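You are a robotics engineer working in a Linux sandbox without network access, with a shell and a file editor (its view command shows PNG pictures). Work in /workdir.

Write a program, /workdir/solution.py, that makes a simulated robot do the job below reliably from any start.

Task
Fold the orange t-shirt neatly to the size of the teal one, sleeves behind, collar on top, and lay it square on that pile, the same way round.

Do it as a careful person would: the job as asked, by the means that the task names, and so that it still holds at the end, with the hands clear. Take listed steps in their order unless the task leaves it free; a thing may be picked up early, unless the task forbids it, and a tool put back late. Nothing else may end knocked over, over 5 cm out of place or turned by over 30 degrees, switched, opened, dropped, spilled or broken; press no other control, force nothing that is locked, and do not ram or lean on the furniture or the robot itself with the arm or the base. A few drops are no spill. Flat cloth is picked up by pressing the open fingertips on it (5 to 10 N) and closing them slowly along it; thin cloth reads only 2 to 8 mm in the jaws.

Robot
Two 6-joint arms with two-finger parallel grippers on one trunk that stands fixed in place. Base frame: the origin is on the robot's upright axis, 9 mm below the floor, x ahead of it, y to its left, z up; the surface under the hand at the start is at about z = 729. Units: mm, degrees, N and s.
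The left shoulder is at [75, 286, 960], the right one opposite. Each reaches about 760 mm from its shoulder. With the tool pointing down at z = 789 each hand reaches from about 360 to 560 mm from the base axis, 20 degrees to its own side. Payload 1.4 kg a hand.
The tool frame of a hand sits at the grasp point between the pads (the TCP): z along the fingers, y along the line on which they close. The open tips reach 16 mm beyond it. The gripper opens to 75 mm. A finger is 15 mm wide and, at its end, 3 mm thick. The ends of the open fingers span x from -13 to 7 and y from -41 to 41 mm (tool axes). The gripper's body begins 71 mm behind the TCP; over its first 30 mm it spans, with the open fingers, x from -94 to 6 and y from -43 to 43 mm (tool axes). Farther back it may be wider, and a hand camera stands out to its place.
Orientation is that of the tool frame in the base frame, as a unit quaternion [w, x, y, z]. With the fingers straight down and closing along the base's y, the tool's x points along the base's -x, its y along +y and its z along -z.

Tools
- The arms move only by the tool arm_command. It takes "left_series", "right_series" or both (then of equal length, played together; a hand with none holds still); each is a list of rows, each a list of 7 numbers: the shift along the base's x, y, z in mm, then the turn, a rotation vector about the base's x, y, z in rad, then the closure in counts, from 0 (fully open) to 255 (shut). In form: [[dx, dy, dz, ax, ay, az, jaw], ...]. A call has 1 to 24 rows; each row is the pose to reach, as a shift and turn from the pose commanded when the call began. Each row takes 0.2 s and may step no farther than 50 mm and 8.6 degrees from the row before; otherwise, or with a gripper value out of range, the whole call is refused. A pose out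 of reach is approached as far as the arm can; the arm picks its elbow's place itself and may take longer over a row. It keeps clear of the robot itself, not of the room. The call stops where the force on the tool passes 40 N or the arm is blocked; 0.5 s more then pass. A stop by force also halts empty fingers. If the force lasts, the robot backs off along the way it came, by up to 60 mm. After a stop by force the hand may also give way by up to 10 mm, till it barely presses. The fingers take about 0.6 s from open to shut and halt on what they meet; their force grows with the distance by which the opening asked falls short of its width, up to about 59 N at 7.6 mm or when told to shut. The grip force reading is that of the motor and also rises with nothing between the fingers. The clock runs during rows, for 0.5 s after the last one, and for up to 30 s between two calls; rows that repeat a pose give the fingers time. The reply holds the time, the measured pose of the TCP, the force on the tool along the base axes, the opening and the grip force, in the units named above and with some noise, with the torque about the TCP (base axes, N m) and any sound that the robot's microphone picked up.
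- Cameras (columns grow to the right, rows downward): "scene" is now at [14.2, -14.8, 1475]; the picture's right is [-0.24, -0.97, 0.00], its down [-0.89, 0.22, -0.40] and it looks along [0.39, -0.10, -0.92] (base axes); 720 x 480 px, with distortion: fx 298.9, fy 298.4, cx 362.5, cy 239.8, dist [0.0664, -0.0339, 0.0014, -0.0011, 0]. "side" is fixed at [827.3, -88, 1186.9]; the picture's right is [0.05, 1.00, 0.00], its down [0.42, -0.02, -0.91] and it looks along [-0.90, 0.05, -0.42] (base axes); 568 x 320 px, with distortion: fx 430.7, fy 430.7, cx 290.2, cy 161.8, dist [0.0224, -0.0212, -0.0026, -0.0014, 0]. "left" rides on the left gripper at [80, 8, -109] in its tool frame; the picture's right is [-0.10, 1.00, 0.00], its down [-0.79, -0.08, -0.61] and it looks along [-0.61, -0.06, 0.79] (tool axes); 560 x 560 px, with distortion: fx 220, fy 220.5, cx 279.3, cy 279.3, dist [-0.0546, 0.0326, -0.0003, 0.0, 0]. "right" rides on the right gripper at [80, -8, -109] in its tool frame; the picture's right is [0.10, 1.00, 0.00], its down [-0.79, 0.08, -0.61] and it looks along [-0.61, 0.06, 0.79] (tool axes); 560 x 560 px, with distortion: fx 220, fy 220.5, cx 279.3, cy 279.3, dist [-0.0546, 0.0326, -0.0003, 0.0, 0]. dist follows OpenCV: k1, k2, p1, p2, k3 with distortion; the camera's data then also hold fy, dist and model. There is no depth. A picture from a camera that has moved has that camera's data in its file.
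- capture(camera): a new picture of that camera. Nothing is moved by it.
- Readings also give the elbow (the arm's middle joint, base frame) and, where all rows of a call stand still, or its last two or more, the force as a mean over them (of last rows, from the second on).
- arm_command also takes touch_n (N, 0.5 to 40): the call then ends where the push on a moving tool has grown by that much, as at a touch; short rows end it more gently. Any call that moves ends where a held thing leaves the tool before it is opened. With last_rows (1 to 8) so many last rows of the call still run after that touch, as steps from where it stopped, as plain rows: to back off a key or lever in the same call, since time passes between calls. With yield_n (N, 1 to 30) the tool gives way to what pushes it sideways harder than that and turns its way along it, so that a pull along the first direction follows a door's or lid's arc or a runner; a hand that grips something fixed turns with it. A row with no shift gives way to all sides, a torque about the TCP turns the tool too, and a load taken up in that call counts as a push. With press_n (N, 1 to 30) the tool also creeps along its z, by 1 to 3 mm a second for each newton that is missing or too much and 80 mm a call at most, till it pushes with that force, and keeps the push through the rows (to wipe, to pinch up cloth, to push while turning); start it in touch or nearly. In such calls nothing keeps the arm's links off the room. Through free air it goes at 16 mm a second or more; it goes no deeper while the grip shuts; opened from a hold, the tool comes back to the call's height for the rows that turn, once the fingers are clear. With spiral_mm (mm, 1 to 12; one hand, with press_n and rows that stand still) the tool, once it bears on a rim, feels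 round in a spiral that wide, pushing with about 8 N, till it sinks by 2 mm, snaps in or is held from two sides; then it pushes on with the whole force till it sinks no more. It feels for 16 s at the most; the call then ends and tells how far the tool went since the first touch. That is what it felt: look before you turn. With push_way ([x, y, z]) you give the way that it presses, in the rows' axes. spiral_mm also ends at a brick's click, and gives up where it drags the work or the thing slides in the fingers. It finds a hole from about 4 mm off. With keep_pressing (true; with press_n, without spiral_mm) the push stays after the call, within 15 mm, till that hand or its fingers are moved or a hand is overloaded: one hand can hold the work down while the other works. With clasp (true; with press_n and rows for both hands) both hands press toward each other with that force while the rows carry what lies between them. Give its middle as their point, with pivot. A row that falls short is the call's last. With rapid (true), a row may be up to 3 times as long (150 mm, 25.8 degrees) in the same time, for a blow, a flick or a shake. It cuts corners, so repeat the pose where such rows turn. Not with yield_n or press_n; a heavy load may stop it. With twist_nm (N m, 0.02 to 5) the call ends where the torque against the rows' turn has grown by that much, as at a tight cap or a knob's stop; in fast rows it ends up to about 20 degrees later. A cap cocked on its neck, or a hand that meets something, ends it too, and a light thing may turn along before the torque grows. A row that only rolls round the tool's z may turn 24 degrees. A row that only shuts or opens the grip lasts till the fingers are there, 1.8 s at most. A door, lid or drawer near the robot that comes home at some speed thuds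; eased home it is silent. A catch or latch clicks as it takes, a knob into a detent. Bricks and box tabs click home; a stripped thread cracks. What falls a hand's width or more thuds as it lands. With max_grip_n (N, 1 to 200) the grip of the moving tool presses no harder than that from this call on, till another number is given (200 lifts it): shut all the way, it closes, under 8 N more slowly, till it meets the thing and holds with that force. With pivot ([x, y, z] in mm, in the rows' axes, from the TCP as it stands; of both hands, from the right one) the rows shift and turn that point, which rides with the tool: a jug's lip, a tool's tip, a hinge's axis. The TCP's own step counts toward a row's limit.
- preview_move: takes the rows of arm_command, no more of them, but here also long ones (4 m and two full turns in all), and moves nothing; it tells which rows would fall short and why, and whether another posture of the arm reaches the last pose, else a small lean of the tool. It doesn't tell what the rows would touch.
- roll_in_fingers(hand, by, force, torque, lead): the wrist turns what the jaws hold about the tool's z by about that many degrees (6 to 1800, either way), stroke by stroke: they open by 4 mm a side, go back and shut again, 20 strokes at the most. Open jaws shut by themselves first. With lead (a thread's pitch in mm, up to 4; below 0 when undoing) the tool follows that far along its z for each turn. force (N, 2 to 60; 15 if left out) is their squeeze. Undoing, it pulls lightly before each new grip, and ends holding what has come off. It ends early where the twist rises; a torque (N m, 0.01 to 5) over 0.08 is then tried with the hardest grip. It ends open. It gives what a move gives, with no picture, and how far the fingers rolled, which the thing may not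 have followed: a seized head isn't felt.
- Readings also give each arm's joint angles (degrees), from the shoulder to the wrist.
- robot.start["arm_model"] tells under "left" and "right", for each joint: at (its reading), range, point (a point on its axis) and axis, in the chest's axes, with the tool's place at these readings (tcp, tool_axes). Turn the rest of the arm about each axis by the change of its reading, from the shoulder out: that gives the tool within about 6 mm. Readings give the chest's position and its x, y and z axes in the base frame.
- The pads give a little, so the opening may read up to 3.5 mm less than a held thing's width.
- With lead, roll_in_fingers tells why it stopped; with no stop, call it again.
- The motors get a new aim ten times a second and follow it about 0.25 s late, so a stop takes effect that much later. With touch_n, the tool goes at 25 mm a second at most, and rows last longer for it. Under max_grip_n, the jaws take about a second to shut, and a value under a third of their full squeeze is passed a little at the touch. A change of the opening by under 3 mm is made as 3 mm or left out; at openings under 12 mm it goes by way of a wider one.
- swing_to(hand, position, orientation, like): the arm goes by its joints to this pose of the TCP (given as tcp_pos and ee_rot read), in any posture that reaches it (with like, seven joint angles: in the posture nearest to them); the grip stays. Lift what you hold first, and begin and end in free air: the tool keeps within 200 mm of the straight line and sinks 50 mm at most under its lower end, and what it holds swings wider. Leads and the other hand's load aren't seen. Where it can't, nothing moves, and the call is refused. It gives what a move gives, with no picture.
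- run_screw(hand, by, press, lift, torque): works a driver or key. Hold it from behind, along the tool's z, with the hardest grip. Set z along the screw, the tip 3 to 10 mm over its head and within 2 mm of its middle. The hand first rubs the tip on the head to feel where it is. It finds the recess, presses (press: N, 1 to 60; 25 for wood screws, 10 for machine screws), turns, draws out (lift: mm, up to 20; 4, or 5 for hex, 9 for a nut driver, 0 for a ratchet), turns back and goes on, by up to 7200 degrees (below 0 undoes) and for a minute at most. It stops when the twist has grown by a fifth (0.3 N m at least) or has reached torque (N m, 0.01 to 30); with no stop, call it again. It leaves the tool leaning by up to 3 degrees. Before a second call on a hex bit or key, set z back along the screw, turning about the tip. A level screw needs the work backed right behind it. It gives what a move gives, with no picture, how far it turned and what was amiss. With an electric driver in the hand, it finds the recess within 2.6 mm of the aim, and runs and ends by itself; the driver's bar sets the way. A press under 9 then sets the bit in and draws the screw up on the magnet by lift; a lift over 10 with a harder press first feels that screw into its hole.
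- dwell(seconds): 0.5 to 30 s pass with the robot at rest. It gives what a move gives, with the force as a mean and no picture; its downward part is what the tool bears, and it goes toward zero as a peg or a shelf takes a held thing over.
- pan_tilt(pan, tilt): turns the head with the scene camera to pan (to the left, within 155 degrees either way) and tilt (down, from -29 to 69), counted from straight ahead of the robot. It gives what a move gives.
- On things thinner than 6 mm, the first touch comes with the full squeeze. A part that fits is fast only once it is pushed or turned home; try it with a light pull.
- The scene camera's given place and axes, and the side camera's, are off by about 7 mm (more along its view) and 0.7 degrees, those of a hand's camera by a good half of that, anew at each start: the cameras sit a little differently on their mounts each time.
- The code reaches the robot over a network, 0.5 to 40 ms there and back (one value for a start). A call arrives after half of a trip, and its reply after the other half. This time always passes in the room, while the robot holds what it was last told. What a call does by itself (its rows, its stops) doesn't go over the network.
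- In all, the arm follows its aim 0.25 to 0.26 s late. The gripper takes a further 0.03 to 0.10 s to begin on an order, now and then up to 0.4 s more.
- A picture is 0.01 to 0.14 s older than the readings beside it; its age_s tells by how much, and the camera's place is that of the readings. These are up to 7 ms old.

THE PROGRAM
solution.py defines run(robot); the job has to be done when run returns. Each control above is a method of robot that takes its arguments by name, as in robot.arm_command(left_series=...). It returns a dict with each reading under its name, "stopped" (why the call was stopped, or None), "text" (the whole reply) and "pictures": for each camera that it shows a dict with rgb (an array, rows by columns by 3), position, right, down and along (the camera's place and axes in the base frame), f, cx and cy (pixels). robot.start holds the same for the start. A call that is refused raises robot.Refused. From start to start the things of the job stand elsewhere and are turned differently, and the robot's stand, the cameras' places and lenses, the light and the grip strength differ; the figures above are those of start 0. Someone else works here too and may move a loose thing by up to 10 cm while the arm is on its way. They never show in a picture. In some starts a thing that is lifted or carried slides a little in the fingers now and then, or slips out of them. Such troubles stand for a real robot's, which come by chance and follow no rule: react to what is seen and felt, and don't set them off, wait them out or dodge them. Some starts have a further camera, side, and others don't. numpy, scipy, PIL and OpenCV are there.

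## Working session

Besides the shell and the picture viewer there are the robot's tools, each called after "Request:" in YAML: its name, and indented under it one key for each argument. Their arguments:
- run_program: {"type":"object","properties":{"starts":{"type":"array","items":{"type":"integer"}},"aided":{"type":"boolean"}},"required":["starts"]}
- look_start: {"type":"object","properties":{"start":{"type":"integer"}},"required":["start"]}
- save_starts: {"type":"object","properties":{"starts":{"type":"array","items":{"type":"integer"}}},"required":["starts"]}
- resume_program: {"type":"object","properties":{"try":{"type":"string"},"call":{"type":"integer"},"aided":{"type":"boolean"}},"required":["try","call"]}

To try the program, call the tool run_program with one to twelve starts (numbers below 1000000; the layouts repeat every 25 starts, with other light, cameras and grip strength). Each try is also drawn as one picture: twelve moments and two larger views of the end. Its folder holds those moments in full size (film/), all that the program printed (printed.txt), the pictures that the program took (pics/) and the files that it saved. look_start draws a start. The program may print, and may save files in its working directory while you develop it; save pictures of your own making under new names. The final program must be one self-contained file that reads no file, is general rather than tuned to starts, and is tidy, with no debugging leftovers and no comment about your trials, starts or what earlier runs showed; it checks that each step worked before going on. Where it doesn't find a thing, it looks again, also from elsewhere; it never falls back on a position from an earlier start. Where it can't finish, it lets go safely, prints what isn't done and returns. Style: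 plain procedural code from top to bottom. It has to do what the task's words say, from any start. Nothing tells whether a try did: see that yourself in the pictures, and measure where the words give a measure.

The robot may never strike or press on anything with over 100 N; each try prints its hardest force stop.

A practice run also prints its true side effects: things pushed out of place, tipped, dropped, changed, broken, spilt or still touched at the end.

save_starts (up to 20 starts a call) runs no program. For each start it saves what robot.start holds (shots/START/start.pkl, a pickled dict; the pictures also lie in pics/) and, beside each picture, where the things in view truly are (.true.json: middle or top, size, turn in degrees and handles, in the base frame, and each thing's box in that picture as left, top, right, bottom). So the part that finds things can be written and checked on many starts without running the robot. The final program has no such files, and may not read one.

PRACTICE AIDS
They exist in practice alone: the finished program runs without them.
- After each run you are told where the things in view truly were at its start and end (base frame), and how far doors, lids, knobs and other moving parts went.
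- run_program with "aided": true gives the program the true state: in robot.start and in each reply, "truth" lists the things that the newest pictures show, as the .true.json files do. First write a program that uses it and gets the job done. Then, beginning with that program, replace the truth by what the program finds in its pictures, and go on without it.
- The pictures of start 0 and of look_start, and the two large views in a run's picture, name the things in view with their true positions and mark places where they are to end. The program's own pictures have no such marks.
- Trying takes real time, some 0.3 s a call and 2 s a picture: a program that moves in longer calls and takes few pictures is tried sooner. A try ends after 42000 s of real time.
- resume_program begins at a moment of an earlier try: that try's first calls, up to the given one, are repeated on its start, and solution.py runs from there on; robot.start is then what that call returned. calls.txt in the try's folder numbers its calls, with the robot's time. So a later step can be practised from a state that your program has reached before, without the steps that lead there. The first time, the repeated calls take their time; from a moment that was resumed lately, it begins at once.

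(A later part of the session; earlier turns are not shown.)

```bash
cd /workdir/dev && ls && wc -l [a-f]_*.py && cat a_motion.py
```

```text
S.py
a_motion.py
b_vision.py
bak
build.sh
c_hands.py
cal.pkl
cal15.pkl
common.py
d_steps.py
dbg.py
e_fold.py
edit.py
eye.py
f2.sh
f_run.py
fake.py
fake2.py
fake3.py
g1.py
g2.py
h1.py
hang_outlines.pkl
kin.py
l1.py
last.sh
lay.py
layouts.pkl
lg.sh
ly.py
mkres.py
ms.py
old
p1.py
p2.py
pa.py
pe.py
pl.py
pm.py
pv.py
quiet.py
raw.py
row.py
s1.py
seq.py
show.py
sm2.py
smoke.py
st.py
steps.py
sum.py
t1.py
t10.py
t11.py
t12.py
t13.py
t14.py
t15.py
t16.py
t17.py
t18.py
t19.py
t2.py
t20.py
t21.py
t22.py
t23.py
t24.py
t25.py
t26.py
t27.py
t28.py
t29.py
t3.py
t30.py
t31.py
t32.py
t33.py
t34.py
t35.py
t36.py
t37.py
t4.py
t5.py
t6.py
t7.py
t8.py
t9.py
to.sh
tr.py
tv.py
tv.sh
two.sh
v1.py
v10.py
v11.py
v12.py
v2.py
v3.py
v4.py
v5.py
v6.py
v7.py
v8.py
v9.py
ws.py
x_fling.py
x_full.py
x_guard.py
x_h4.py
x_head.py
x_job.py
x_k.py
x_p.py
x_p2.py
x_p3.py
x_p4.py
x_res.py
x_survey.py
x_t.py
x_v.py
x_y.py
  239 a_motion.py
  280 b_vision.py
  268 c_hands.py
  274 d_steps.py
  308 e_fold.py
  388 f_run.py
 1757 total
"""Folds the orange t-shirt and lays it on the pile of folded shirts.

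Lengths are in mm, angles in degrees, places in the robot's base frame.
"""
import itertools
import re

import cv2
import numpy as np
from scipy import ndimage
from scipy.optimize import least_squares
from scipy.spatial.transform import Rotation

# ---------------------------------------------------------------- the robot

HANDS = ("left", "right")
SIDE = {"left": 1.0, "right": -1.0}
OTHER = {"left": "right", "right": "left"}
UP = np.array([0.0, 0.0, 1.0])
BASE = {"left": np.array([60.0, 300.0, 960.0]), "right": np.array([60.0, -300.0, 960.0])}
SHOULDER_OUT, UPPER_ARM, FOREARM, FOREARM_BEND = 20.0, 264.0, 252.3, 13.76
WRIST, TOOL, TOOL_OFFSET = 74.0, 166.3, 44.0
JOINT_LOW = np.array([-140.0, -85.0, 28.0, -86.0, -84.0, -115.0])
JOINT_HIGH = np.array([140.0, 115.0, 165.0, 86.0, 84.0, 115.0])
TIP = np.array([-3.0, 0.0, 13.0])  # middle of the fingertips, in tool axes
# The hand's bulk as balls (x, y, z in tool axes, radius): fingers, body, wrist, camera.
HAND_BALLS = np.array([[0, 0, -10, 14], [-15, 0, -45, 30], [-44, 0, -85, 52], [-44, 0, -125, 36],
                       [-44, 0, -170, 48], [80, 0, -109, 24], [30, 0, -100, 12]], float)
ARM_BALLS = np.array([[-140], [-70], [0], [70], [130], [190], [252]], float)  # their distances from the elbow
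# Round each ball of hand and arm, the room that the other arm's balls must keep out of.
GUARD_RADII = np.array([28, 44, 62, 52, 84, 24, 12, 62, 80, 76, 72, 64, 58, 64], float)
SHELF_MIDDLE = np.array([0.0, 0.0, 828.0])  # the shelf that carries the arms
SHELF_HALF = np.array([161.0, 431.0, 32.0])
SHELF_GUARD = np.array([40, 54, 76, 62, 76, 48, 30], float)  # how far each ball of the hand must stay from it


# ---------------------------------------------------------------- geometry

def unit(v):
    return v / (np.linalg.norm(v, axis=-1, keepdims=True) + 1e-12)


def wrap(angle):
    return (angle + 180.0) % 360.0 - 180.0


def heading(v):
    return np.degrees(np.arctan2(v[..., 1], v[..., 0]))


def way(angle):
    return np.stack([np.cos(np.radians(angle)), np.sin(np.radians(angle))], -1)


def at(xy, z):
    return np.array([xy[0], xy[1], z], float)


def over(value, limit=0.0):
    return np.maximum(0.0, value - limit)


def placed(points, pose):
    """Points (to the left, ahead) of a frame (x, y, heading), as places on the table."""
    points, pose = np.asarray(points, float), np.asarray(pose, float)
    return (pose[..., :2] + points[..., :1] * way(pose[..., 2] + 90)
            + points[..., 1:2] * way(pose[..., 2]))


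def local(places, pose):
    """The reverse of placed."""
    return (places - pose[:2]) @ np.stack([way(pose[2] + 90), way(pose[2])], -1)


def angle_between(rots, others):
    """The turn from each orientation of one stack to each of another."""
    trace = rots.reshape(-1, 9) @ others.reshape(-1, 9).T
    return np.degrees(np.arccos(np.clip((trace - 1) / 2, -1, 1)))


def turned(axis, angle):
    return Rotation.from_rotvec(np.multiply.outer(angle, axis), degrees=True).as_matrix()


def tool_rot(yaw, lean=0.0, bank=0.0):
    """Fingers down, the back of the hand facing yaw; the tips lean that way, and bank to its left."""
    yaw, lean, bank = np.broadcast_arrays(yaw, lean, bank)
    angles = np.stack([yaw, 180.0 - lean, -bank], -1).reshape(-1, 3)
    return Rotation.from_euler("ZYX", angles, degrees=True).as_matrix().reshape(yaw.shape + (3, 3))


def joints_for(hand, pos, rot):
    """Joint angles for a stack of tool poses; beyond reach the elbow angle leaves its range."""
    x, z = rot[..., 0], rot[..., 2]
    wrist = pos - TOOL * z - TOOL_OFFSET * x - BASE[hand]
    yaw = np.arctan2(wrist[..., 1], wrist[..., 0])
    out = np.stack([np.cos(yaw), np.sin(yaw), 0 * yaw], -1)
    pitch = np.arctan2((z * out).sum(-1), z[..., 2]) % (2 * np.pi)
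    bank = np.arcsin(np.clip((z * np.cross(UP, out)).sum(-1), -1, 1))
    r = np.hypot(wrist[..., 0], wrist[..., 1]) - SHOULDER_OUT - WRIST * np.sin(pitch)
    h = wrist[..., 2] - WRIST * np.cos(pitch)
    c = (r * r + h * h - UPPER_ARM ** 2 - FOREARM ** 2) / (2 * UPPER_ARM * FOREARM)
    bend = np.arccos(np.clip(c, -1, 1)) - over(c, 1)
    shoulder = np.arctan2(r, h) - np.arctan2(FOREARM * np.sin(bend), UPPER_ARM + FOREARM * np.cos(bend))
    elbow = bend + np.radians(FOREARM_BEND)
    x0 = np.cos(pitch)[..., None] * out - np.sin(pitch)[..., None] * UP
    roll = np.arctan2((np.cross(x0, x) * z).sum(-1), (x0 * x).sum(-1))
    return np.degrees(np.stack([yaw, shoulder, elbow, pitch - shoulder - elbow, bank, roll], -1))


def pose_for(hand, joints):
    """The tool pose at these joint angles."""
    yaw, shoulder, elbow, flex, bank, roll = np.radians(joints)
    out = np.array([np.cos(yaw), np.sin(yaw), 0])
    pitch = shoulder + elbow + flex
    slopes = np.array([shoulder, shoulder + elbow - np.radians(FOREARM_BEND), pitch, pitch + np.pi / 2])
    upper, fore, link, x0 = np.outer(np.sin(slopes), out) + np.outer(np.cos(slopes), UP)
    wrist = BASE[hand] + SHOULDER_OUT * out + UPPER_ARM * upper + FOREARM * fore + WRIST * link
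    z = np.cos(bank) * link + np.sin(bank) * np.cross(UP, out)
    x = np.cos(roll) * x0 + np.sin(roll) * np.cross(z, x0)
    return wrist + TOOL * z + TOOL_OFFSET * x, np.stack([x, np.cross(z, x), z], -1)


def joint_room(hand, pos, rot):
    """How far the tightest joint is from its end."""
    joints = joints_for(hand, pos, rot)
    return np.minimum(joints - JOINT_LOW, JOINT_HIGH - joints).min(-1)


def ball_places(pos, rot):
    return pos[..., None, :] + np.einsum("...ij,kj->...ki", rot, HAND_BALLS[:, :3])


def arm_balls(hand, pos, rot):
    """The places of the balls that stand for the hand and the arm."""
    yaw, shoulder, elbow = np.moveaxis(np.radians(joints_for(hand, pos, rot)[..., :3, None, None]), -3, 0)
    out = np.cos(yaw) * [1, 0, 0] + np.sin(yaw) * [0, 1, 0]
    upper, fore = (np.sin(slope) * out + np.cos(slope) * UP
                   for slope in (shoulder, shoulder + elbow - np.radians(FOREARM_BEND)))
    arm = BASE[hand] + SHOULDER_OUT * out + (UPPER_ARM - over(-ARM_BALLS)) * upper + over(ARM_BALLS) * fore
    return np.concatenate([ball_places(pos, rot), arm], -2)


def room_between(balls, others):
    """The clearance between two arms, or between those of two stacks."""
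    squares = ((balls ** 2).sum(-1)[..., None] + (others ** 2).sum(-1)[..., None, :]
               - 2 * balls @ np.swapaxes(others, -1, -2))
    return (np.sqrt(over(squares)) - GUARD_RADII[:, None] - GUARD_RADII).min((-2, -1))


# ---------------------------------------------------------------- moving the arms
# A stance is (place of the TCP, orientation, opening). job["aim"] holds each hand's commanded one.

def measured(job, hand):
    w, x, y, z = job["reply"][hand + "_ee_rot"]
    return np.array(job["reply"][hand + "_tcp_pos"], float), Rotation.from_quat([x, y, z, w]).as_matrix()


def tip_of(stance):
    return stance[0] + stance[1] @ TIP


def stance_at(tip, rot, gap):
    return tip - rot @ TIP, rot, gap


def rows_needed(start, goal, step, turn):
    share = max(np.linalg.norm(goal[0] - start[0]) / step, angle_between(start[1], goal[1]).item() / turn)
    return max(1, int(np.ceil(share)))


def line(start, goal, rows):
    """Evenly spaced stances that lead from one stance to another."""
    turn = Rotation.from_matrix(goal[1] @ start[1].T).as_rotvec()
    return [(start[0] + (goal[0] - start[0]) * s, Rotation.from_rotvec(turn * s).as_matrix() @ start[1], goal[2])
            for s in np.arange(1, rows + 1) / rows]


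def play(job, paths):
    """Takes the hands through equally long lists of stances. False if the robot stopped on the way."""
    rows = {hand: [job["aim"][hand]] for hand in paths}
    for goals in zip(*paths.values()):
        count = max(rows_needed(rows[hand][-1], goal, 125, 22) for hand, goal in zip(paths, goals))
        for hand, goal in zip(paths, goals):
            rows[hand] += line(rows[hand][-1], goal, count)
    series = {}
    for hand, (first, *rest) in rows.items():
        series[hand + "_series"] = [
            np.r_[pos - first[0], Rotation.from_matrix(rot @ first[1].T).as_rotvec(),
                  np.clip(255 * (1 - gap / 75), 0, 255)].tolist() for pos, rot, gap in rest[:24]]
    reply = job["reply"] = job["robot"].arm_command(**series, rapid=True)
    # A call ends at a row that falls short. If that is by little, the path goes on from there.
    shortfalls = re.findall(r"(left|right) hand out of reach.*?row (\d+).*?short by ([\d.]+) mm", reply["text"])
    played = 1 + min([24] + [int(row) for _, row, _ in shortfalls])
    job["aim"].update({hand: path[:played][-1] for hand, path in rows.items()})
    for hand, _, short in shortfalls:
        pos, rot, gap = job["aim"][hand]
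        job["aim"][hand] = pos + float(short) * unit(measured(job, hand)[0] - pos), rot, gap
        job["adrift"].add(hand)
    if reply["stopped"] or any(float(short) > 70 for _, _, short in shortfalls):
        job["aim"].update({hand: (*measured(job, hand), job["aim"][hand][2]) for hand in rows})
        job["adrift"].update(rows)
        return False
    rest = {hand: path[played:] for hand, path in rows.items() if len(path) > played}
    return not rest or play(job, rest)


def set_gap(job, hands, gap):
    return play(job, {hand: [(*job["aim"][hand][:2], gap)] for hand in hands})


def travel(job, goals):
    """Moves through free air, by the joints, to a stance for each hand."""
    starts = {hand: joints_for(hand, *job["aim"][hand][:2]) for hand in HANDS}
    changes = {hand: joints_for(hand, *goals.get(hand, job["aim"][hand])[:2]) - starts[hand] for hand in HANDS}
    count = 1 + int(max(np.linalg.norm(change / [12, 12, 12, 18, 18, 20]) for change in changes.values()))
    shares = np.arange(1, count + 1)[:, None] / count
    # An arm may swing round, and roll its wrist, early or late on the way.
    timings = [shares + shares * (1 - shares) * [swing, 0, 0, 0, 0, roll]
               for swing, roll in itertools.product((0, 1, -1), repeat=2)]
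    paths = {hand: [[pose_for(hand, starts[hand] + share * changes[hand]) for share in timing] for timing in timings]
             for hand in HANDS}
    left, right = (np.array([arm_balls(hand, *map(np.array, zip(*path))) for path in paths[hand]]) for hand in HANDS)
    cost = (over(30, room_between(left[:, None], right)) ** 2).sum(-1)
    picks = dict(zip(HANDS, np.unravel_index(cost.argmin(), cost.shape)))
    return play(job, {hand: [(*pose, goals[hand][2]) for pose in paths[hand][picks[hand]]] for hand in goals})


def park(job):
    """Takes the open hands out of the scene camera's view of the table."""
    goals = {hand: (*pose_for(hand, [SIDE[hand] * 62, 0, 100, 70, 0, 0]), job["aim"][hand][2])
             for hand in HANDS if job["aim"][hand][2] > 0}
    if not travel(job, goals):
        travel(job, goals)
    for hand in sorted(job["adrift"] & set(goals)):
        x, y, z, w = Rotation.from_matrix(goals[hand][1]).as_quat().tolist()
        job["reply"] = job["robot"].swing_to(hand=hand, position=goals[hand][0].tolist(), orientation=[w, x, y, z])
        job["aim"][hand] = goals[hand]
        job["adrift"].remove(hand)
```

```bash
cd /workdir/dev && cat b_vision.py
```

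```text
# ---------------------------------------------------------------- seeing
# Pictures are redrawn as plan views: GRID holds the place on the table of each of their cells.

CELL = 2.0
CORNER = np.array([-200.0, -1000.0])
GRID = CORNER + CELL * np.stack(np.meshgrid(np.arange(750), np.arange(1000)), -1)


def project(picture, points):
    """The pixels at which a camera sees these points."""
    d = np.asarray(points, float) - picture["position"]
    depth = np.maximum(d @ picture["along"], 1e-3)
    x, y = d @ picture["right"] / depth, d @ picture["down"] / depth
    k1, k2, p1, p2, k3 = picture.get("dist", np.zeros(5))
    r2 = x * x + y * y
    radial = 1 + k1 * r2 + k2 * r2 ** 2 + k3 * r2 ** 3
    u = x * radial + 2 * p1 * x * y + p2 * (r2 + 2 * x * x)
    v = y * radial + p1 * (r2 + 2 * y * y) + 2 * p2 * x * y
    pixels = np.stack([picture["f"] * u + picture["cx"], picture.get("fy", picture["f"]) * v + picture["cy"]], -1)
    pixels[r2 > 2.6] = -1000
    return pixels


def resample(picture, places, height):
    """The colours that the picture shows at a grid of places on a level plane."""
    pixels = project(picture, np.dstack([places, np.full(places.shape[:2], height)])).astype(np.float32)
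    return cv2.remap(picture["rgb"], pixels[..., 0], pixels[..., 1], cv2.INTER_LINEAR).astype(np.float32)


def corrected(picture, fix):
    """The picture with its camera shifted and turned by fix, given in the camera's own axes."""
    axes = np.stack([picture["right"], picture["down"], picture["along"]], -1)
    right, down, along = (axes @ Rotation.from_rotvec(fix[3:6], degrees=True).as_matrix()).T
    return dict(picture, position=picture["position"] + axes @ fix[:3], right=right, down=down, along=along)


def balanced(picture):
    """The picture without its colour cast, judged by the grey table ahead of the robot."""
    colours = resample(picture, every(np.arange(300, 800, 10), np.arange(-400, 400, 10))[None], 720)[0]
    grey = np.median(colours[np.ptp(colours, axis=1) < 0.3 * (colours.max(1) - 50)], 0)
    return dict(picture, rgb=(picture["rgb"] * (grey.mean() / grey)).astype(np.float32))


def look(job):
    return balanced(corrected(job["robot"].capture(camera="scene")["pictures"]["scene"], job["camera_fix"]))


def find_fingertip(picture, pos, rot, side):
    """Where one open fingertip should be, the pixel at which it shows, and how clearly it does."""
    tip = pos + rot @ [5, side * 39, 15]
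    end, root = project(picture, [tip, pos + rot @ [-12, side * 43, -25]])
    along = unit(end - root)
    back = -np.arange(1.0, 7.0)
    flank = 2 - back / 4
    probes = (np.outer(np.r_[back, back, back, 1.5, 2.5], along)
              + np.outer(np.r_[0 * back, flank, -flank, 0, 0], [-along[1], along[0]]))
    shifts = np.arange(-18, 18.1, 0.5)
    tries = end + np.stack(np.meshgrid(shifts, shifts), -1).reshape(-1, 2)
    light = np.log(picture["rgb"].max(-1).astype(np.float32) + 25)
    seen = ndimage.map_coordinates(light, (tries[:, None] + probes).T[::-1], order=1, mode="nearest")
    finger, one_side, other_side, beyond = np.split(seen, [6, 12, 18])
    score = (np.minimum(one_side, other_side) - finger).mean(0) + beyond.min(0) - finger[:2].mean(0)
    return tip, tries[score.argmax()], score.max()


def is_orange(rgb):
    red, green, blue = np.moveaxis(rgb, -1, 0)
    return (red - blue > np.minimum(0.2 * (red + blue + 20), 58)) & (red > np.minimum(1.03 * green, 220))


def is_teal(rgb):
    red, green, blue = np.moveaxis(rgb, -1, 0)
    return (green - red > 0.12 * (green + red + 20)) & (abs(green - blue) < 0.55 * (green - red)) & (green > 90)


def behind_shelf(picture, places, height):
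    """Which places the shelf hides from the scene camera, with a margin."""
    eye = picture["position"]
    share = (eye[2] - SHELF_MIDDLE[2] - SHELF_HALF[2]) / (eye[2] - height)
    return (abs(eye[:2] + share * (places - eye[:2]) - SHELF_MIDDLE[:2]) < SHELF_HALF[:2] + 14).all(-1)


def outlines(mask, least_area):
    """The outlines of the patches in a plan view, the largest first."""
    contours = cv2.findContours(mask.astype(np.uint8), cv2.RETR_EXTERNAL, cv2.CHAIN_APPROX_NONE)[0]
    return [CORNER + CELL * contour[:, 0] for contour in sorted(contours, key=cv2.contourArea, reverse=True)
            if cv2.contourArea(contour) * CELL ** 2 > least_area]


def largest_outline(mask, least_area):
    return next(iter(outlines(mask, least_area)), None)


def values_at(plan_view, places):
    return ndimage.map_coordinates(plan_view, ((places - CORNER) / CELL).T[::-1], order=1)


def distance_to(points, polygon):
    """How far each point is from the polygon's edge."""
    edges = np.roll(polygon, -1, 0) - polygon
    offsets = points[:, None] - polygon
    share = np.clip((offsets * edges).sum(-1) / ((edges ** 2).sum(-1) + 1e-9), 0, 1)
    return np.linalg.norm(offsets - share[..., None] * edges, axis=-1).min(1)


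def outside_box(places, pose, size):
    """How far places lie outside a rectangle about a pose; negative inside it."""
    beyond = abs(local(places, pose)) - np.asarray(size) / 2
    return np.linalg.norm(over(beyond), axis=-1) - over(-beyond.max(-1))


def mirrored(half):
    half = np.array(half, float)
    return np.vstack([half, half[::-1] * [-1, 1]])


TABLE_SIZE = (1275.0, 700.0)
PILE_HEIGHT = 42.0
PILE_SIZE = np.array([187.0, 227.0])
FOLDED_SHAPE = mirrored([(45, -111), (81, -106), (87, -40), (88, 76), (82, 86), (61, 93), (49, 103), (39, 96), (15, 92)])


def find_pile(job, picture):
    """The pose of the uncovered pile (its middle and the heading of its collar), or None."""
    height = job["table_z"] + PILE_HEIGHT - 8
    view = resample(picture, GRID, height)
    outline = largest_outline(is_teal(view), 5000)
    if outline is None:
        return None
    covered = cv2.dilate(cv2.erode(is_orange(view).astype(np.uint8), np.ones((5, 5))), np.ones((15, 15)))
    edge = outline[~behind_shelf(picture, outline, height) & (values_at(covered, outline) == 0)][::2]
    if len(edge) < 40:
        return None
    known = job["pile"]

    def misses(pose):
        change = [] if known is None else (pose - known) / [40, 40, 6]
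        return np.r_[distance_to(local(edge, pose), FOLDED_SHAPE), change]

    guesses = [np.r_[edge.mean(0) - shift * way(angle), angle if known is None else known[2]]
               for angle in range(0, 360, 30) for shift in (0, 60)]
    best = min((least_squares(misses, guess, loss="cauchy", f_scale=3, max_nfev=30) for guess in guesses),
               key=lambda fit: fit.cost)
    return np.r_[best.x[:2], wrap(best.x[2])] if np.percentile(best.fun, 75) < 8 else None


def find_covered_pile(job, picture):
    """The pose, near the known one, at which the pile takes in all the teal that shows and none of the bare table."""
    height = job["table_z"] + PILE_HEIGHT - 8
    view = resample(picture, GRID, height)
    teal = ndimage.binary_opening(is_teal(view), np.ones((2, 2))) & (outside_box(GRID, job["pile"], PILE_SIZE) < 100)
    filled = ndimage.binary_closing(teal | is_orange(view), iterations=7) | behind_shelf(picture, GRID, height)
    bare = CELL * ndimage.distance_transform_edt(~filled)
    shown = GRID[teal & ~ndimage.binary_erosion(teal)][::4]
    rim = np.linspace(FOLDED_SHAPE, np.roll(FOLDED_SHAPE, 1, 0), 4, endpoint=False).reshape(-1, 2)

    def misses(pose):
        points = local(shown, pose)
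        beyond = distance_to(points, FOLDED_SHAPE) * [depth_in(FOLDED_SHAPE, point) < 0 for point in points]
        return np.r_[beyond, values_at(bare, placed(rim, pose)) / 2, (pose - job["pile"]) / [5, 5, 1.5]]

    return least_squares(misses, job["pile"], loss="soft_l1", f_scale=3, max_nfev=40).x


def find_table(job, picture):
    """The pose of the table-sized rectangle that best covers the plain surface round the pile."""
    steps = 8.0 * np.arange(-170, 171)
    offsets = np.stack(np.meshgrid(steps, steps), -1)
    places = job["pile"][:2] + offsets
    view = resample(dict(picture, rgb=cv2.GaussianBlur(picture["rgb"], (0, 0), 1.5)), places, job["table_z"])
    seen = view.any(-1) & ~behind_shelf(picture, places, job["table_z"])
    light = np.log(view + 20)
    tint = light - light.mean(-1, keepdims=True)
    near_pile = seen & ~is_orange(view) & (abs(outside_box(places, job["pile"], PILE_SIZE) - 90) < 40)
    off_tint = np.linalg.norm(tint - np.median(tint[near_pile], 0), axis=-1)
    grain = ndimage.uniform_filter(np.hypot(*np.gradient(light.mean(-1))), 3)
    plain = np.exp(-(off_tint / 0.05) ** 2 - (grain / 0.03) ** 2)
    plain = np.where(seen, plain, 0.4).astype(np.float32)
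    best_score, best_pose = -1.0, None
    for angle in np.arange(-90, 90, 1.0):
        cells = ((placed(offsets, [0, 0, angle]) - steps[0]) / 8).astype(np.float32)
        score = cv2.blur(cv2.remap(plain, cells[..., 0], cells[..., 1], cv2.INTER_LINEAR),
                         [round(size / 8) for size in TABLE_SIZE], borderType=cv2.BORDER_CONSTANT)
        if score.max() > best_score:
            middle = placed(offsets.reshape(-1, 2)[score.argmax()], np.r_[job["pile"][:2], angle])
            best_score, best_pose = score.max(), np.r_[middle, angle]
    return best_pose


def find_shirt(job, picture, height=6.0):
    """The outline of the orange shirt, taken to lie this high over the table, or None."""
    on_table = outside_box(GRID, job["table"], TABLE_SIZE) < 15
    mask = is_orange(resample(picture, GRID, job["table_z"] + height)) & on_table
    return largest_outline(ndimage.binary_opening(mask, np.ones((2, 2))), 3000)


# The flat shirt: u to the left of its middle line, v up from the hem.
SHIRT_LENGTH, SHIRT_WIDTH = 428.0, 302.0
NECK_MARKS = mirrored([(6, -12), (18, -11), (29, -9), (39, -4), (47, 0), (54, -7), (62, -15), (76, -19), (92, -23),
                       (108, -27)])


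def find_neck(outline, expected, marks=NECK_MARKS):
    """The pose between the two points of the collar, near the expected one; their distance; and the misfit."""
    polygon = cv2.approxPolyDP(outline.astype(np.float32), 1.2, True)[:, 0]

    def misses(guess):
        widening, left_slope, right_slope = guess[3:]
        u, v = marks.T
        points = np.c_[u + widening * np.clip(u / 47, -1, 1), v + (left_slope * over(u, 60) + right_slope * over(-u, 60)) / 50]
        return np.r_[distance_to(placed(points, guess), polygon), guess[3:] / 3, (guess[2] - expected[2]) / 4,
                     np.full(4, local(guess[:2], expected)[0] / 16)]

    guesses = [np.r_[placed([u, edge_along(outline, expected, u, True) + 10], expected), expected[2], 0, 0, 0]
               for u in range(-45, 46, 15)]
    best = min((least_squares(misses, guess, loss="soft_l1", f_scale=3, max_nfev=30) for guess in guesses),
               key=lambda fit: fit.cost)
    return best.x[:3], 94 + 2 * best.x[3], best.cost


def collar_mark(picture, neck, height):
    """How clearly the deep seam of the front collar shows below the pose between the collar's points."""
    across, down = np.meshgrid(np.arange(-100.0, 101, 2), np.arange(0.0, 141, 2))
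    light = np.log(resample(picture, placed(np.dstack([across, -down]), neck), height).sum(-1) + 10)
    dark = cv2.GaussianBlur(light, (0, 0), 2.5) - cv2.GaussianBlur(light, (0, 0), 1)
    dark = np.tanh(dark / (3 * np.median(abs(dark[15:, 20:-20])) + 1e-4))
    marks = []
    for width, depth in itertools.product((19, 21, 23, 25), (18, 24, 30)):
        seam = np.zeros((19, 51), np.float32)
        cv2.ellipse(seam, (25, 18 - depth), (width, depth), 0, 0, 180, 1.0)
        marks.append(cv2.matchTemplate(dark, seam / seam.sum(), cv2.TM_CCORR)[10:26, 19:32].max())
    return max(marks)


def find_corners(outline):
    """The outline's outward corners and, for each, the direction that leads into the cloth."""
    ahead, behind = (unit(np.roll(outline, shift, 0) - outline) for shift in (14, -14))
    sharpness = ndimage.gaussian_filter1d((ahead * behind).sum(-1), 1.5, mode="wrap")
    inward = unit(ahead + behind)
    peaks = (sharpness > -0.72) & (sharpness == ndimage.maximum_filter1d(sharpness, 17, mode="wrap"))
    return [(outline[k], inward[k]) for k in np.flatnonzero(peaks)
            if depth_in(outline, outline[k] + 8 * inward[k]) > 0]


def depth_in(outline, place):
    return cv2.pointPolygonTest(outline.astype(np.float32), place.tolist(), True)


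def farthest(outline, headings):
    """The outline's farthest point in each of these directions."""
    return outline[np.argmax(outline @ way(headings).T, 0)]


def lower_corners(outline, down):
    """Both ends of the edge that lies farthest this way, or, if that is no whole edge, the farthest point alone."""
    ends = farthest(outline, [down - 35, down + 35])
    if np.linalg.norm(ends[0] - ends[1]) < 235 or min(bulge(outline, ends)) < -20:
        return farthest(outline, [down])
    return farthest(outline, heading(ends[0] - ends[1]) + np.array([45, 135]))


def bulge(outline, ends):
    """How far the outline stands out beyond the straight line between two of its points."""
    return [depth_in(outline, place) for place in np.linspace(*ends, 9)]


def edge_along(outline, pose, u, far):
    """Where the line at u of this frame meets the outline at its near or far end (as v)."""
    points = local(outline, pose)
    crossing = points[abs(points[:, 0] - u) < abs(points[:, 0] - u).min() + 3, 1]
    return crossing.max() if far else crossing.min()


def sides_at(outline, pose, levels):
    """The right and left edge (as u) of the outline at each level v of this frame."""
    u, v = local(outline, pose).T
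    bands = [u[abs(v - level) < abs(v - level).min() + 4] for level in levels]
    return np.array([(band.min(), band.max()) for band in bands])
```

```bash
cd /workdir/dev && cat c_hands.py
```

```text
# ---------------------------------------------------------------- handling cloth
# A route is a list of points (u, v, height over the table) for a fingertip, in the frame of a pose.

def every(*values):
    """All combinations of the values, one to a row."""
    return np.stack(np.meshgrid(*values), -1).reshape(-1, len(values)).astype(float)


WRIST_ANGLES = every(np.arange(-49, 106, 7), np.arange(-36, 37, 12), np.arange(-110, 111, 10))
WRIST_TURNS = tool_rot(0, WRIST_ANGLES[:, 0], WRIST_ANGLES[:, 1]) @ turned(UP, WRIST_ANGLES[:, 2])
GRIP_YAWS, GRIP_LEANS = every(np.arange(-180, 180, 5), np.arange(-35, 46, 5)).T
GRIP_ROTS = tool_rot(GRIP_YAWS, GRIP_LEANS)
CLEARANCE = 22.0  # between the arms
OUT_OF_REACH = 260.0  # grips that cost more are not tried
LAY_POSES = every(np.arange(180, 761, 20), np.arange(-420, 421, 20), np.arange(-180, 180, 5))


def above(job, place, height):
    return at(place, job["table_z"] + height)


def height_of(job, hand):
    return tip_of(job["aim"][hand])[2] - job["table_z"]


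def strain(job, hand, tip, rots):
    """A penalty for orientations that bring a joint near its end or the hand near shelf, table or pile."""
    pos = tip - rots @ TIP
    balls, radii = ball_places(pos, rots), HAND_BALLS[:, 3]
    shelf = np.linalg.norm(over(abs(balls - SHELF_MIDDLE), SHELF_HALF), axis=-1) - SHELF_GUARD
    ground = job["table_z"] + PILE_HEIGHT * (outside_box(balls[..., :2], job["pile"], PILE_SIZE) < radii)
    height = (balls[..., 2] - radii - ground)[..., 2:]
    return 40 * over(4, joint_room(hand, pos, rots)) + 20 * over(-shelf.min(-1)) + 20 * over(4, height.min(-1))


def orientations(job, hand, tip, wished, other, care=10):
    """The orientations that a hand can take at a place, and their costs beside the other hand's stance."""
    options = np.concatenate([turned(UP, heading(tip - BASE[hand])) @ WRIST_TURNS, wished[None]])
    cost = strain(job, hand, tip, options) + angle_between(options, wished)[:, 0]
    room = room_between(arm_balls(hand, tip - options @ TIP, options), arm_balls(OTHER[hand], *other[:2]))
    return options, cost + care * (over(-room) + 0.3 * over(CLEARANCE, room))


def reachable_path(job, hand, wishes, other_path, care):
    """Stances that follow the wished fingertip places exactly and their orientations as well as the arm can."""
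    rots, cost, layers = job["aim"][hand][1][None], np.zeros(1), []
    rolls = np.unwrap([wrap(heading(wished[:, 1]) - 90 - heading(tip - BASE[hand])) for tip, wished, _ in wishes], period=360)
    for (tip, wished, _), excess, other in zip(wishes, rolls - np.clip(rolls, -135, 135), other_path):
        options, own = orientations(job, hand, tip, turned(UP, -excess) @ wished, other, care)
        near = np.argsort(own + 20 * over(angle_between(options, rots[cost.argmin()])[:, 0], 45))[:350]
        step = angle_between(options[near], rots)
        total = cost + 0.08 * step ** 2 + 5 * over(step, 20) + 1000 * over(step, 45)
        rots, cost = options[near], total.min(1) + own[near]
        layers.append((rots, total.argmin(1)))
    choice, path = cost.argmin(), []
    for (tip, _, gap), (rots, before) in zip(wishes[::-1], layers[::-1]):
        path.insert(0, stance_at(tip, rots[choice], gap))
        choice = before[choice]
    return path


def carry(job, waypoints, steps):
    """Takes the fingertips through waypoints (place, wished orientation), each leg at its step per row."""
    wishes = {hand: [(tip_of(job["aim"][hand]), *job["aim"][hand][1:])] for hand in waypoints}
    for leg, step in enumerate(steps):
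        goals = {hand: (*points[leg], job["aim"][hand][2]) for hand, points in waypoints.items()}
        count = max(rows_needed(wishes[hand][-1], goals[hand], step, 12) for hand in goals)
        for hand in goals:
            wishes[hand] += line(wishes[hand][-1], goals[hand], count)
    paths = {hand: [stance_at(*wish) for wish in path[1:]] for hand, path in wishes.items()}
    for hand, care in list(zip(2 * list(wishes), (1, 10, 10)))[2 - len(wishes):]:
        other_path = paths.get(OTHER[hand], itertools.repeat(job["aim"][OTHER[hand]]))
        paths[hand] = reachable_path(job, hand, wishes[hand][1:], other_path, care)
    return play(job, paths)


def shut_hands(job):
    return [hand for hand in HANDS if job["aim"][hand][2] == 0]


def holds(job, hand, thickness=0.6):
    return job["aim"][hand][2] == 0 and job["reply"][hand + "_grip_width"] > thickness


def follow(job, pose, routes, rots, steps):
    """Carries the cloth along routes. False if a hand lost it or was stopped."""
    waypoints = {hand: [(above(job, place, max(point[2], ground_at(job, place) + 12)), rots[hand])
                        for place, point in zip(placed(route, pose), route)] for hand, route in routes.items()}
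    return carry(job, waypoints, steps) and all(holds(job, hand) for hand in routes)


def reach_of(hand, places):
    return np.linalg.norm(places - BASE[hand][:2], axis=-1)


def give_of(hand, place):
    """How the soft arm gives at this place, outward and up, under a push of about 7 N."""
    reach, outward = reach_of(hand, place), unit(place - BASE[hand][:2])
    return at(np.interp(reach, [300, 480, 600, 660], [3, 8, 23, 29]) * outward, 19 * (reach / 450) ** 2)


def sag_of(hand, place):
    """How much lower than usual the soft arm hangs at this place."""
    return 0.06 * over(reach_of(hand, place), 450)


def pressing_cost(job, hand, place):
    """For each of GRIP_ROTS, a penalty for coming down at this place and pressing there."""
    tip = above(job, place, ground_at(job, place))
    return (strain(job, hand, tip, GRIP_ROTS) + strain(job, hand, tip + 50 * UP, GRIP_ROTS) + 0.02 * GRIP_LEANS ** 2
            + 4 * over(-25, GRIP_LEANS) + 40 * over(1, joint_room(hand, tip - give_of(hand, place) - GRIP_ROTS @ TIP, GRIP_ROTS)))


def choose_grips(job, spots, weight):
    """For each hand's (place, heading to close along): the cost and the grips (place, orientation)."""
    options = {hand: (np.zeros(1), None, arm_balls(hand, *job["aim"][hand][:2])[None]) for hand in HANDS}
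    for hand, (place, axis) in spots.items():
        tip = above(job, place, ground_at(job, place))
        cost = (pressing_cost(job, hand, place) + weight * abs(wrap(2 * (GRIP_YAWS + 90 - axis))) / 2
                + 0.1 * abs(wrap(GRIP_YAWS + SIDE[hand] * 50)))
        best = np.argsort(cost)[:250]
        options[hand] = cost[best], GRIP_ROTS[best], arm_balls(hand, tip - GRIP_ROTS[best] @ TIP, GRIP_ROTS[best])
    left, right = options.values()
    total = left[0][:, None] + right[0] + 10 * over(CLEARANCE, room_between(left[2][:, None], right[2]))
    if len(spots) == 2:
        total += 4 * over(spots["right"][0][1] - spots["left"][0][1], 70)
    picks = dict(zip(HANDS, np.unravel_index(total.argmin(), total.shape)))
    return total.min(), {hand: (spots[hand][0], options[hand][1][picks[hand]]) for hand in spots}


def grips_for(job, spots, weight):
    """Gives one or two spots to the hands that suit them best, in the spots' order. None if out of reach."""
    cost, grips = cheapest(choose_grips(job, dict(zip(hands, spots)), weight)
                           for hands in itertools.permutations(HANDS, len(spots)))
    return grips if cost < OUT_OF_REACH else None


def crossing_cost(left, right, room=190):
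    """A penalty for places of the two hands at which one comes near or across the other's arm."""
    cost = 0
    for hand, own, other in (("left", left, right), ("right", right, left)):
        arm = unit(own - BASE[hand][:2])
        apart = other - own
        aside = SIDE[hand] * (arm[..., 1] * apart[..., 0] - arm[..., 0] * apart[..., 1])
        cost = cost + 3 * over(room, np.where((arm * apart).sum(-1) > 0, np.linalg.norm(apart, axis=-1), aside))
    return cost


def reach_cost(hand, places, height=None):
    """A penalty for places where a hand can hardly hold cloth at this height, or (no height) pinch it."""
    far = 590 if height is None else np.interp(height, [0, 100, 240, 430, 560], [670, 720, 745, 725, 660])
    distance = reach_of(hand, places)
    near = 275 if height is None else np.interp(height, [100, 400], [245, 210])
    return (0.3 * over(distance, far - 60) + 2 * over(distance, far) + 6 * over(distance, far + 30)
            + 3 * over(near, places[..., 0]) + 2 * over(near, distance))


def free_room(job, places):
    """How far places are from the table's edge and from the pile."""
    return np.minimum(-outside_box(places, job["table"], TABLE_SIZE), outside_box(places, job["pile"], PILE_SIZE))


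def ground_cost(job, footprint, poses=LAY_POSES):
    """For each pose, a penalty for points (u, v) of the cloth that come near the pile or the table's edge."""
    cost = 0
    for point in footprint:
        places = placed(point, poses)
        overhang = outside_box(places, job["table"], TABLE_SIZE)
        cost = (cost + over(40, outside_box(places, job["pile"], PILE_SIZE)) ** 2
                + 0.3 * over(30 + overhang) ** 2 + over(overhang) ** 2)
    return np.sqrt(cost)


def route_cost(routes, room=180):
    """For each of LAY_POSES, a penalty for routes that the hands can hardly follow; no height means a pinch."""
    cost = 0
    for points in zip(*routes.values()):
        places = {hand: placed(point, LAY_POSES) for hand, point in zip(routes, points)}
        cost = cost + sum(reach_cost(hand, places[hand], *point[2:]) for hand, point in zip(routes, points))
        if len(places) == 2:
            cost += crossing_cost(places["left"], places["right"], room)
    return cost


def side_by_side(hands, span, profile):
    """Routes of two hands, the first on the left, along a profile of (v, height)."""
    return {hand: [(side * span / 2, *point) for point in profile] for hand, side in zip(hands, (1, -1))}


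def cheapest(choices):
    return min(choices, key=lambda choice: choice[0])


def ground_at(job, place):
    return PILE_HEIGHT if outside_box(place, job["pile"], PILE_SIZE) < 10 else 0.0


def firm_ground(job, place):
    """Whether a hand can press here, clear of the edges of the table and the pile."""
    return outside_box(place, job["table"], TABLE_SIZE) < -15 and not -20 < outside_box(place, job["pile"], PILE_SIZE) < 24


def hover(job, grips, gap):
    """Brings the hands over their grips, opened by gap. False if the robot stopped on the way."""
    goals = {hand: stance_at(above(job, place, 135), rot, gap) for hand, (place, rot) in grips.items()}
    for hand, (place, rot) in grips.items():
        tip, other = tip_of(goals[hand]), goals.get(OTHER[hand], job["aim"][OTHER[hand]])
        options, cost = orientations(job, hand, tip, rot, other)
        goals[hand] = stance_at(tip, options[cost.argmin()], gap)
    return travel(job, goals)


def bite(job):
    """How far inside an edge to pinch: farther after each miss."""
    return 13.0 + 2 * min(job["misses"], 3)


def press_gently(job, grips):
    """Eases a hand that presses hard, and presses anew after a stop by force. False if the robot stopped."""
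    paths = {}
    for hand, (place, _) in grips.items():
        pos, rot, gap = job["aim"][hand]
        excess = job["reply"][hand + "_wrist_force"][2] - 14
        if job["reply"]["stopped"]:
            paths[hand] = [(pos - 0.7 * give_of(hand, place), rot, gap)]
        elif excess > 3:
            paths[hand] = [(pos + 0.5 * excess * UP, rot, gap)]
    return not paths or play(job, paths)


def pinch(job, grips, gap=46):
    """Presses the open fingertips on the cloth and shuts them. True if every hand holds it.

    After a miss the fingers open wider, press harder and rock to one side or the other.
    """
    gap, force = gap + 4 * min(job["misses"], 3), 1 + 0.15 * min(job["misses"], 3)
    rock = turned([1, 0, 0], (0, 6, -6)[job["misses"] % 3])
    if not hover(job, grips, gap):
        park(job)
        return False
    waypoints, pressed = {}, {}
    for hand, (place, rot) in grips.items():
        ground = above(job, place, ground_at(job, place))
        waypoints[hand] = [(ground + height * UP, rot) for height in (50, 24)]
        pressed[hand] = [stance_at(ground + height * UP - push * force * give_of(hand, place), rot @ rock, gap)
                         for height, push in ((16, 0), (9, 0), (3, 0), (3, 0.5), (3, 1))]
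    if carry(job, waypoints, [45, 26]):
        play(job, pressed)
        if press_gently(job, grips) and set_gap(job, grips, 0) and all(holds(job, hand, 1.2) for hand in grips):
            job["misses"] = 0
            return True
    job["misses"] += 1
    let_go(job, grips)
    return False


def let_go(job, hands, gap=40):
    """Opens the hands, draws them up out of the cloth and parks both arms."""
    set_gap(job, hands, gap)
    waypoints = {}
    for hand in hands:
        tip, rot = tip_of(job["aim"][hand]), job["aim"][hand][1]
        clear = tip + 60 * unit(UP - rot[:, 2])
        waypoints[hand] = [(clear, rot), (np.maximum(clear, [290, -np.inf, job["table_z"] + 170]), rot)]
    carry(job, waypoints, [25, 60])
    park(job)
```

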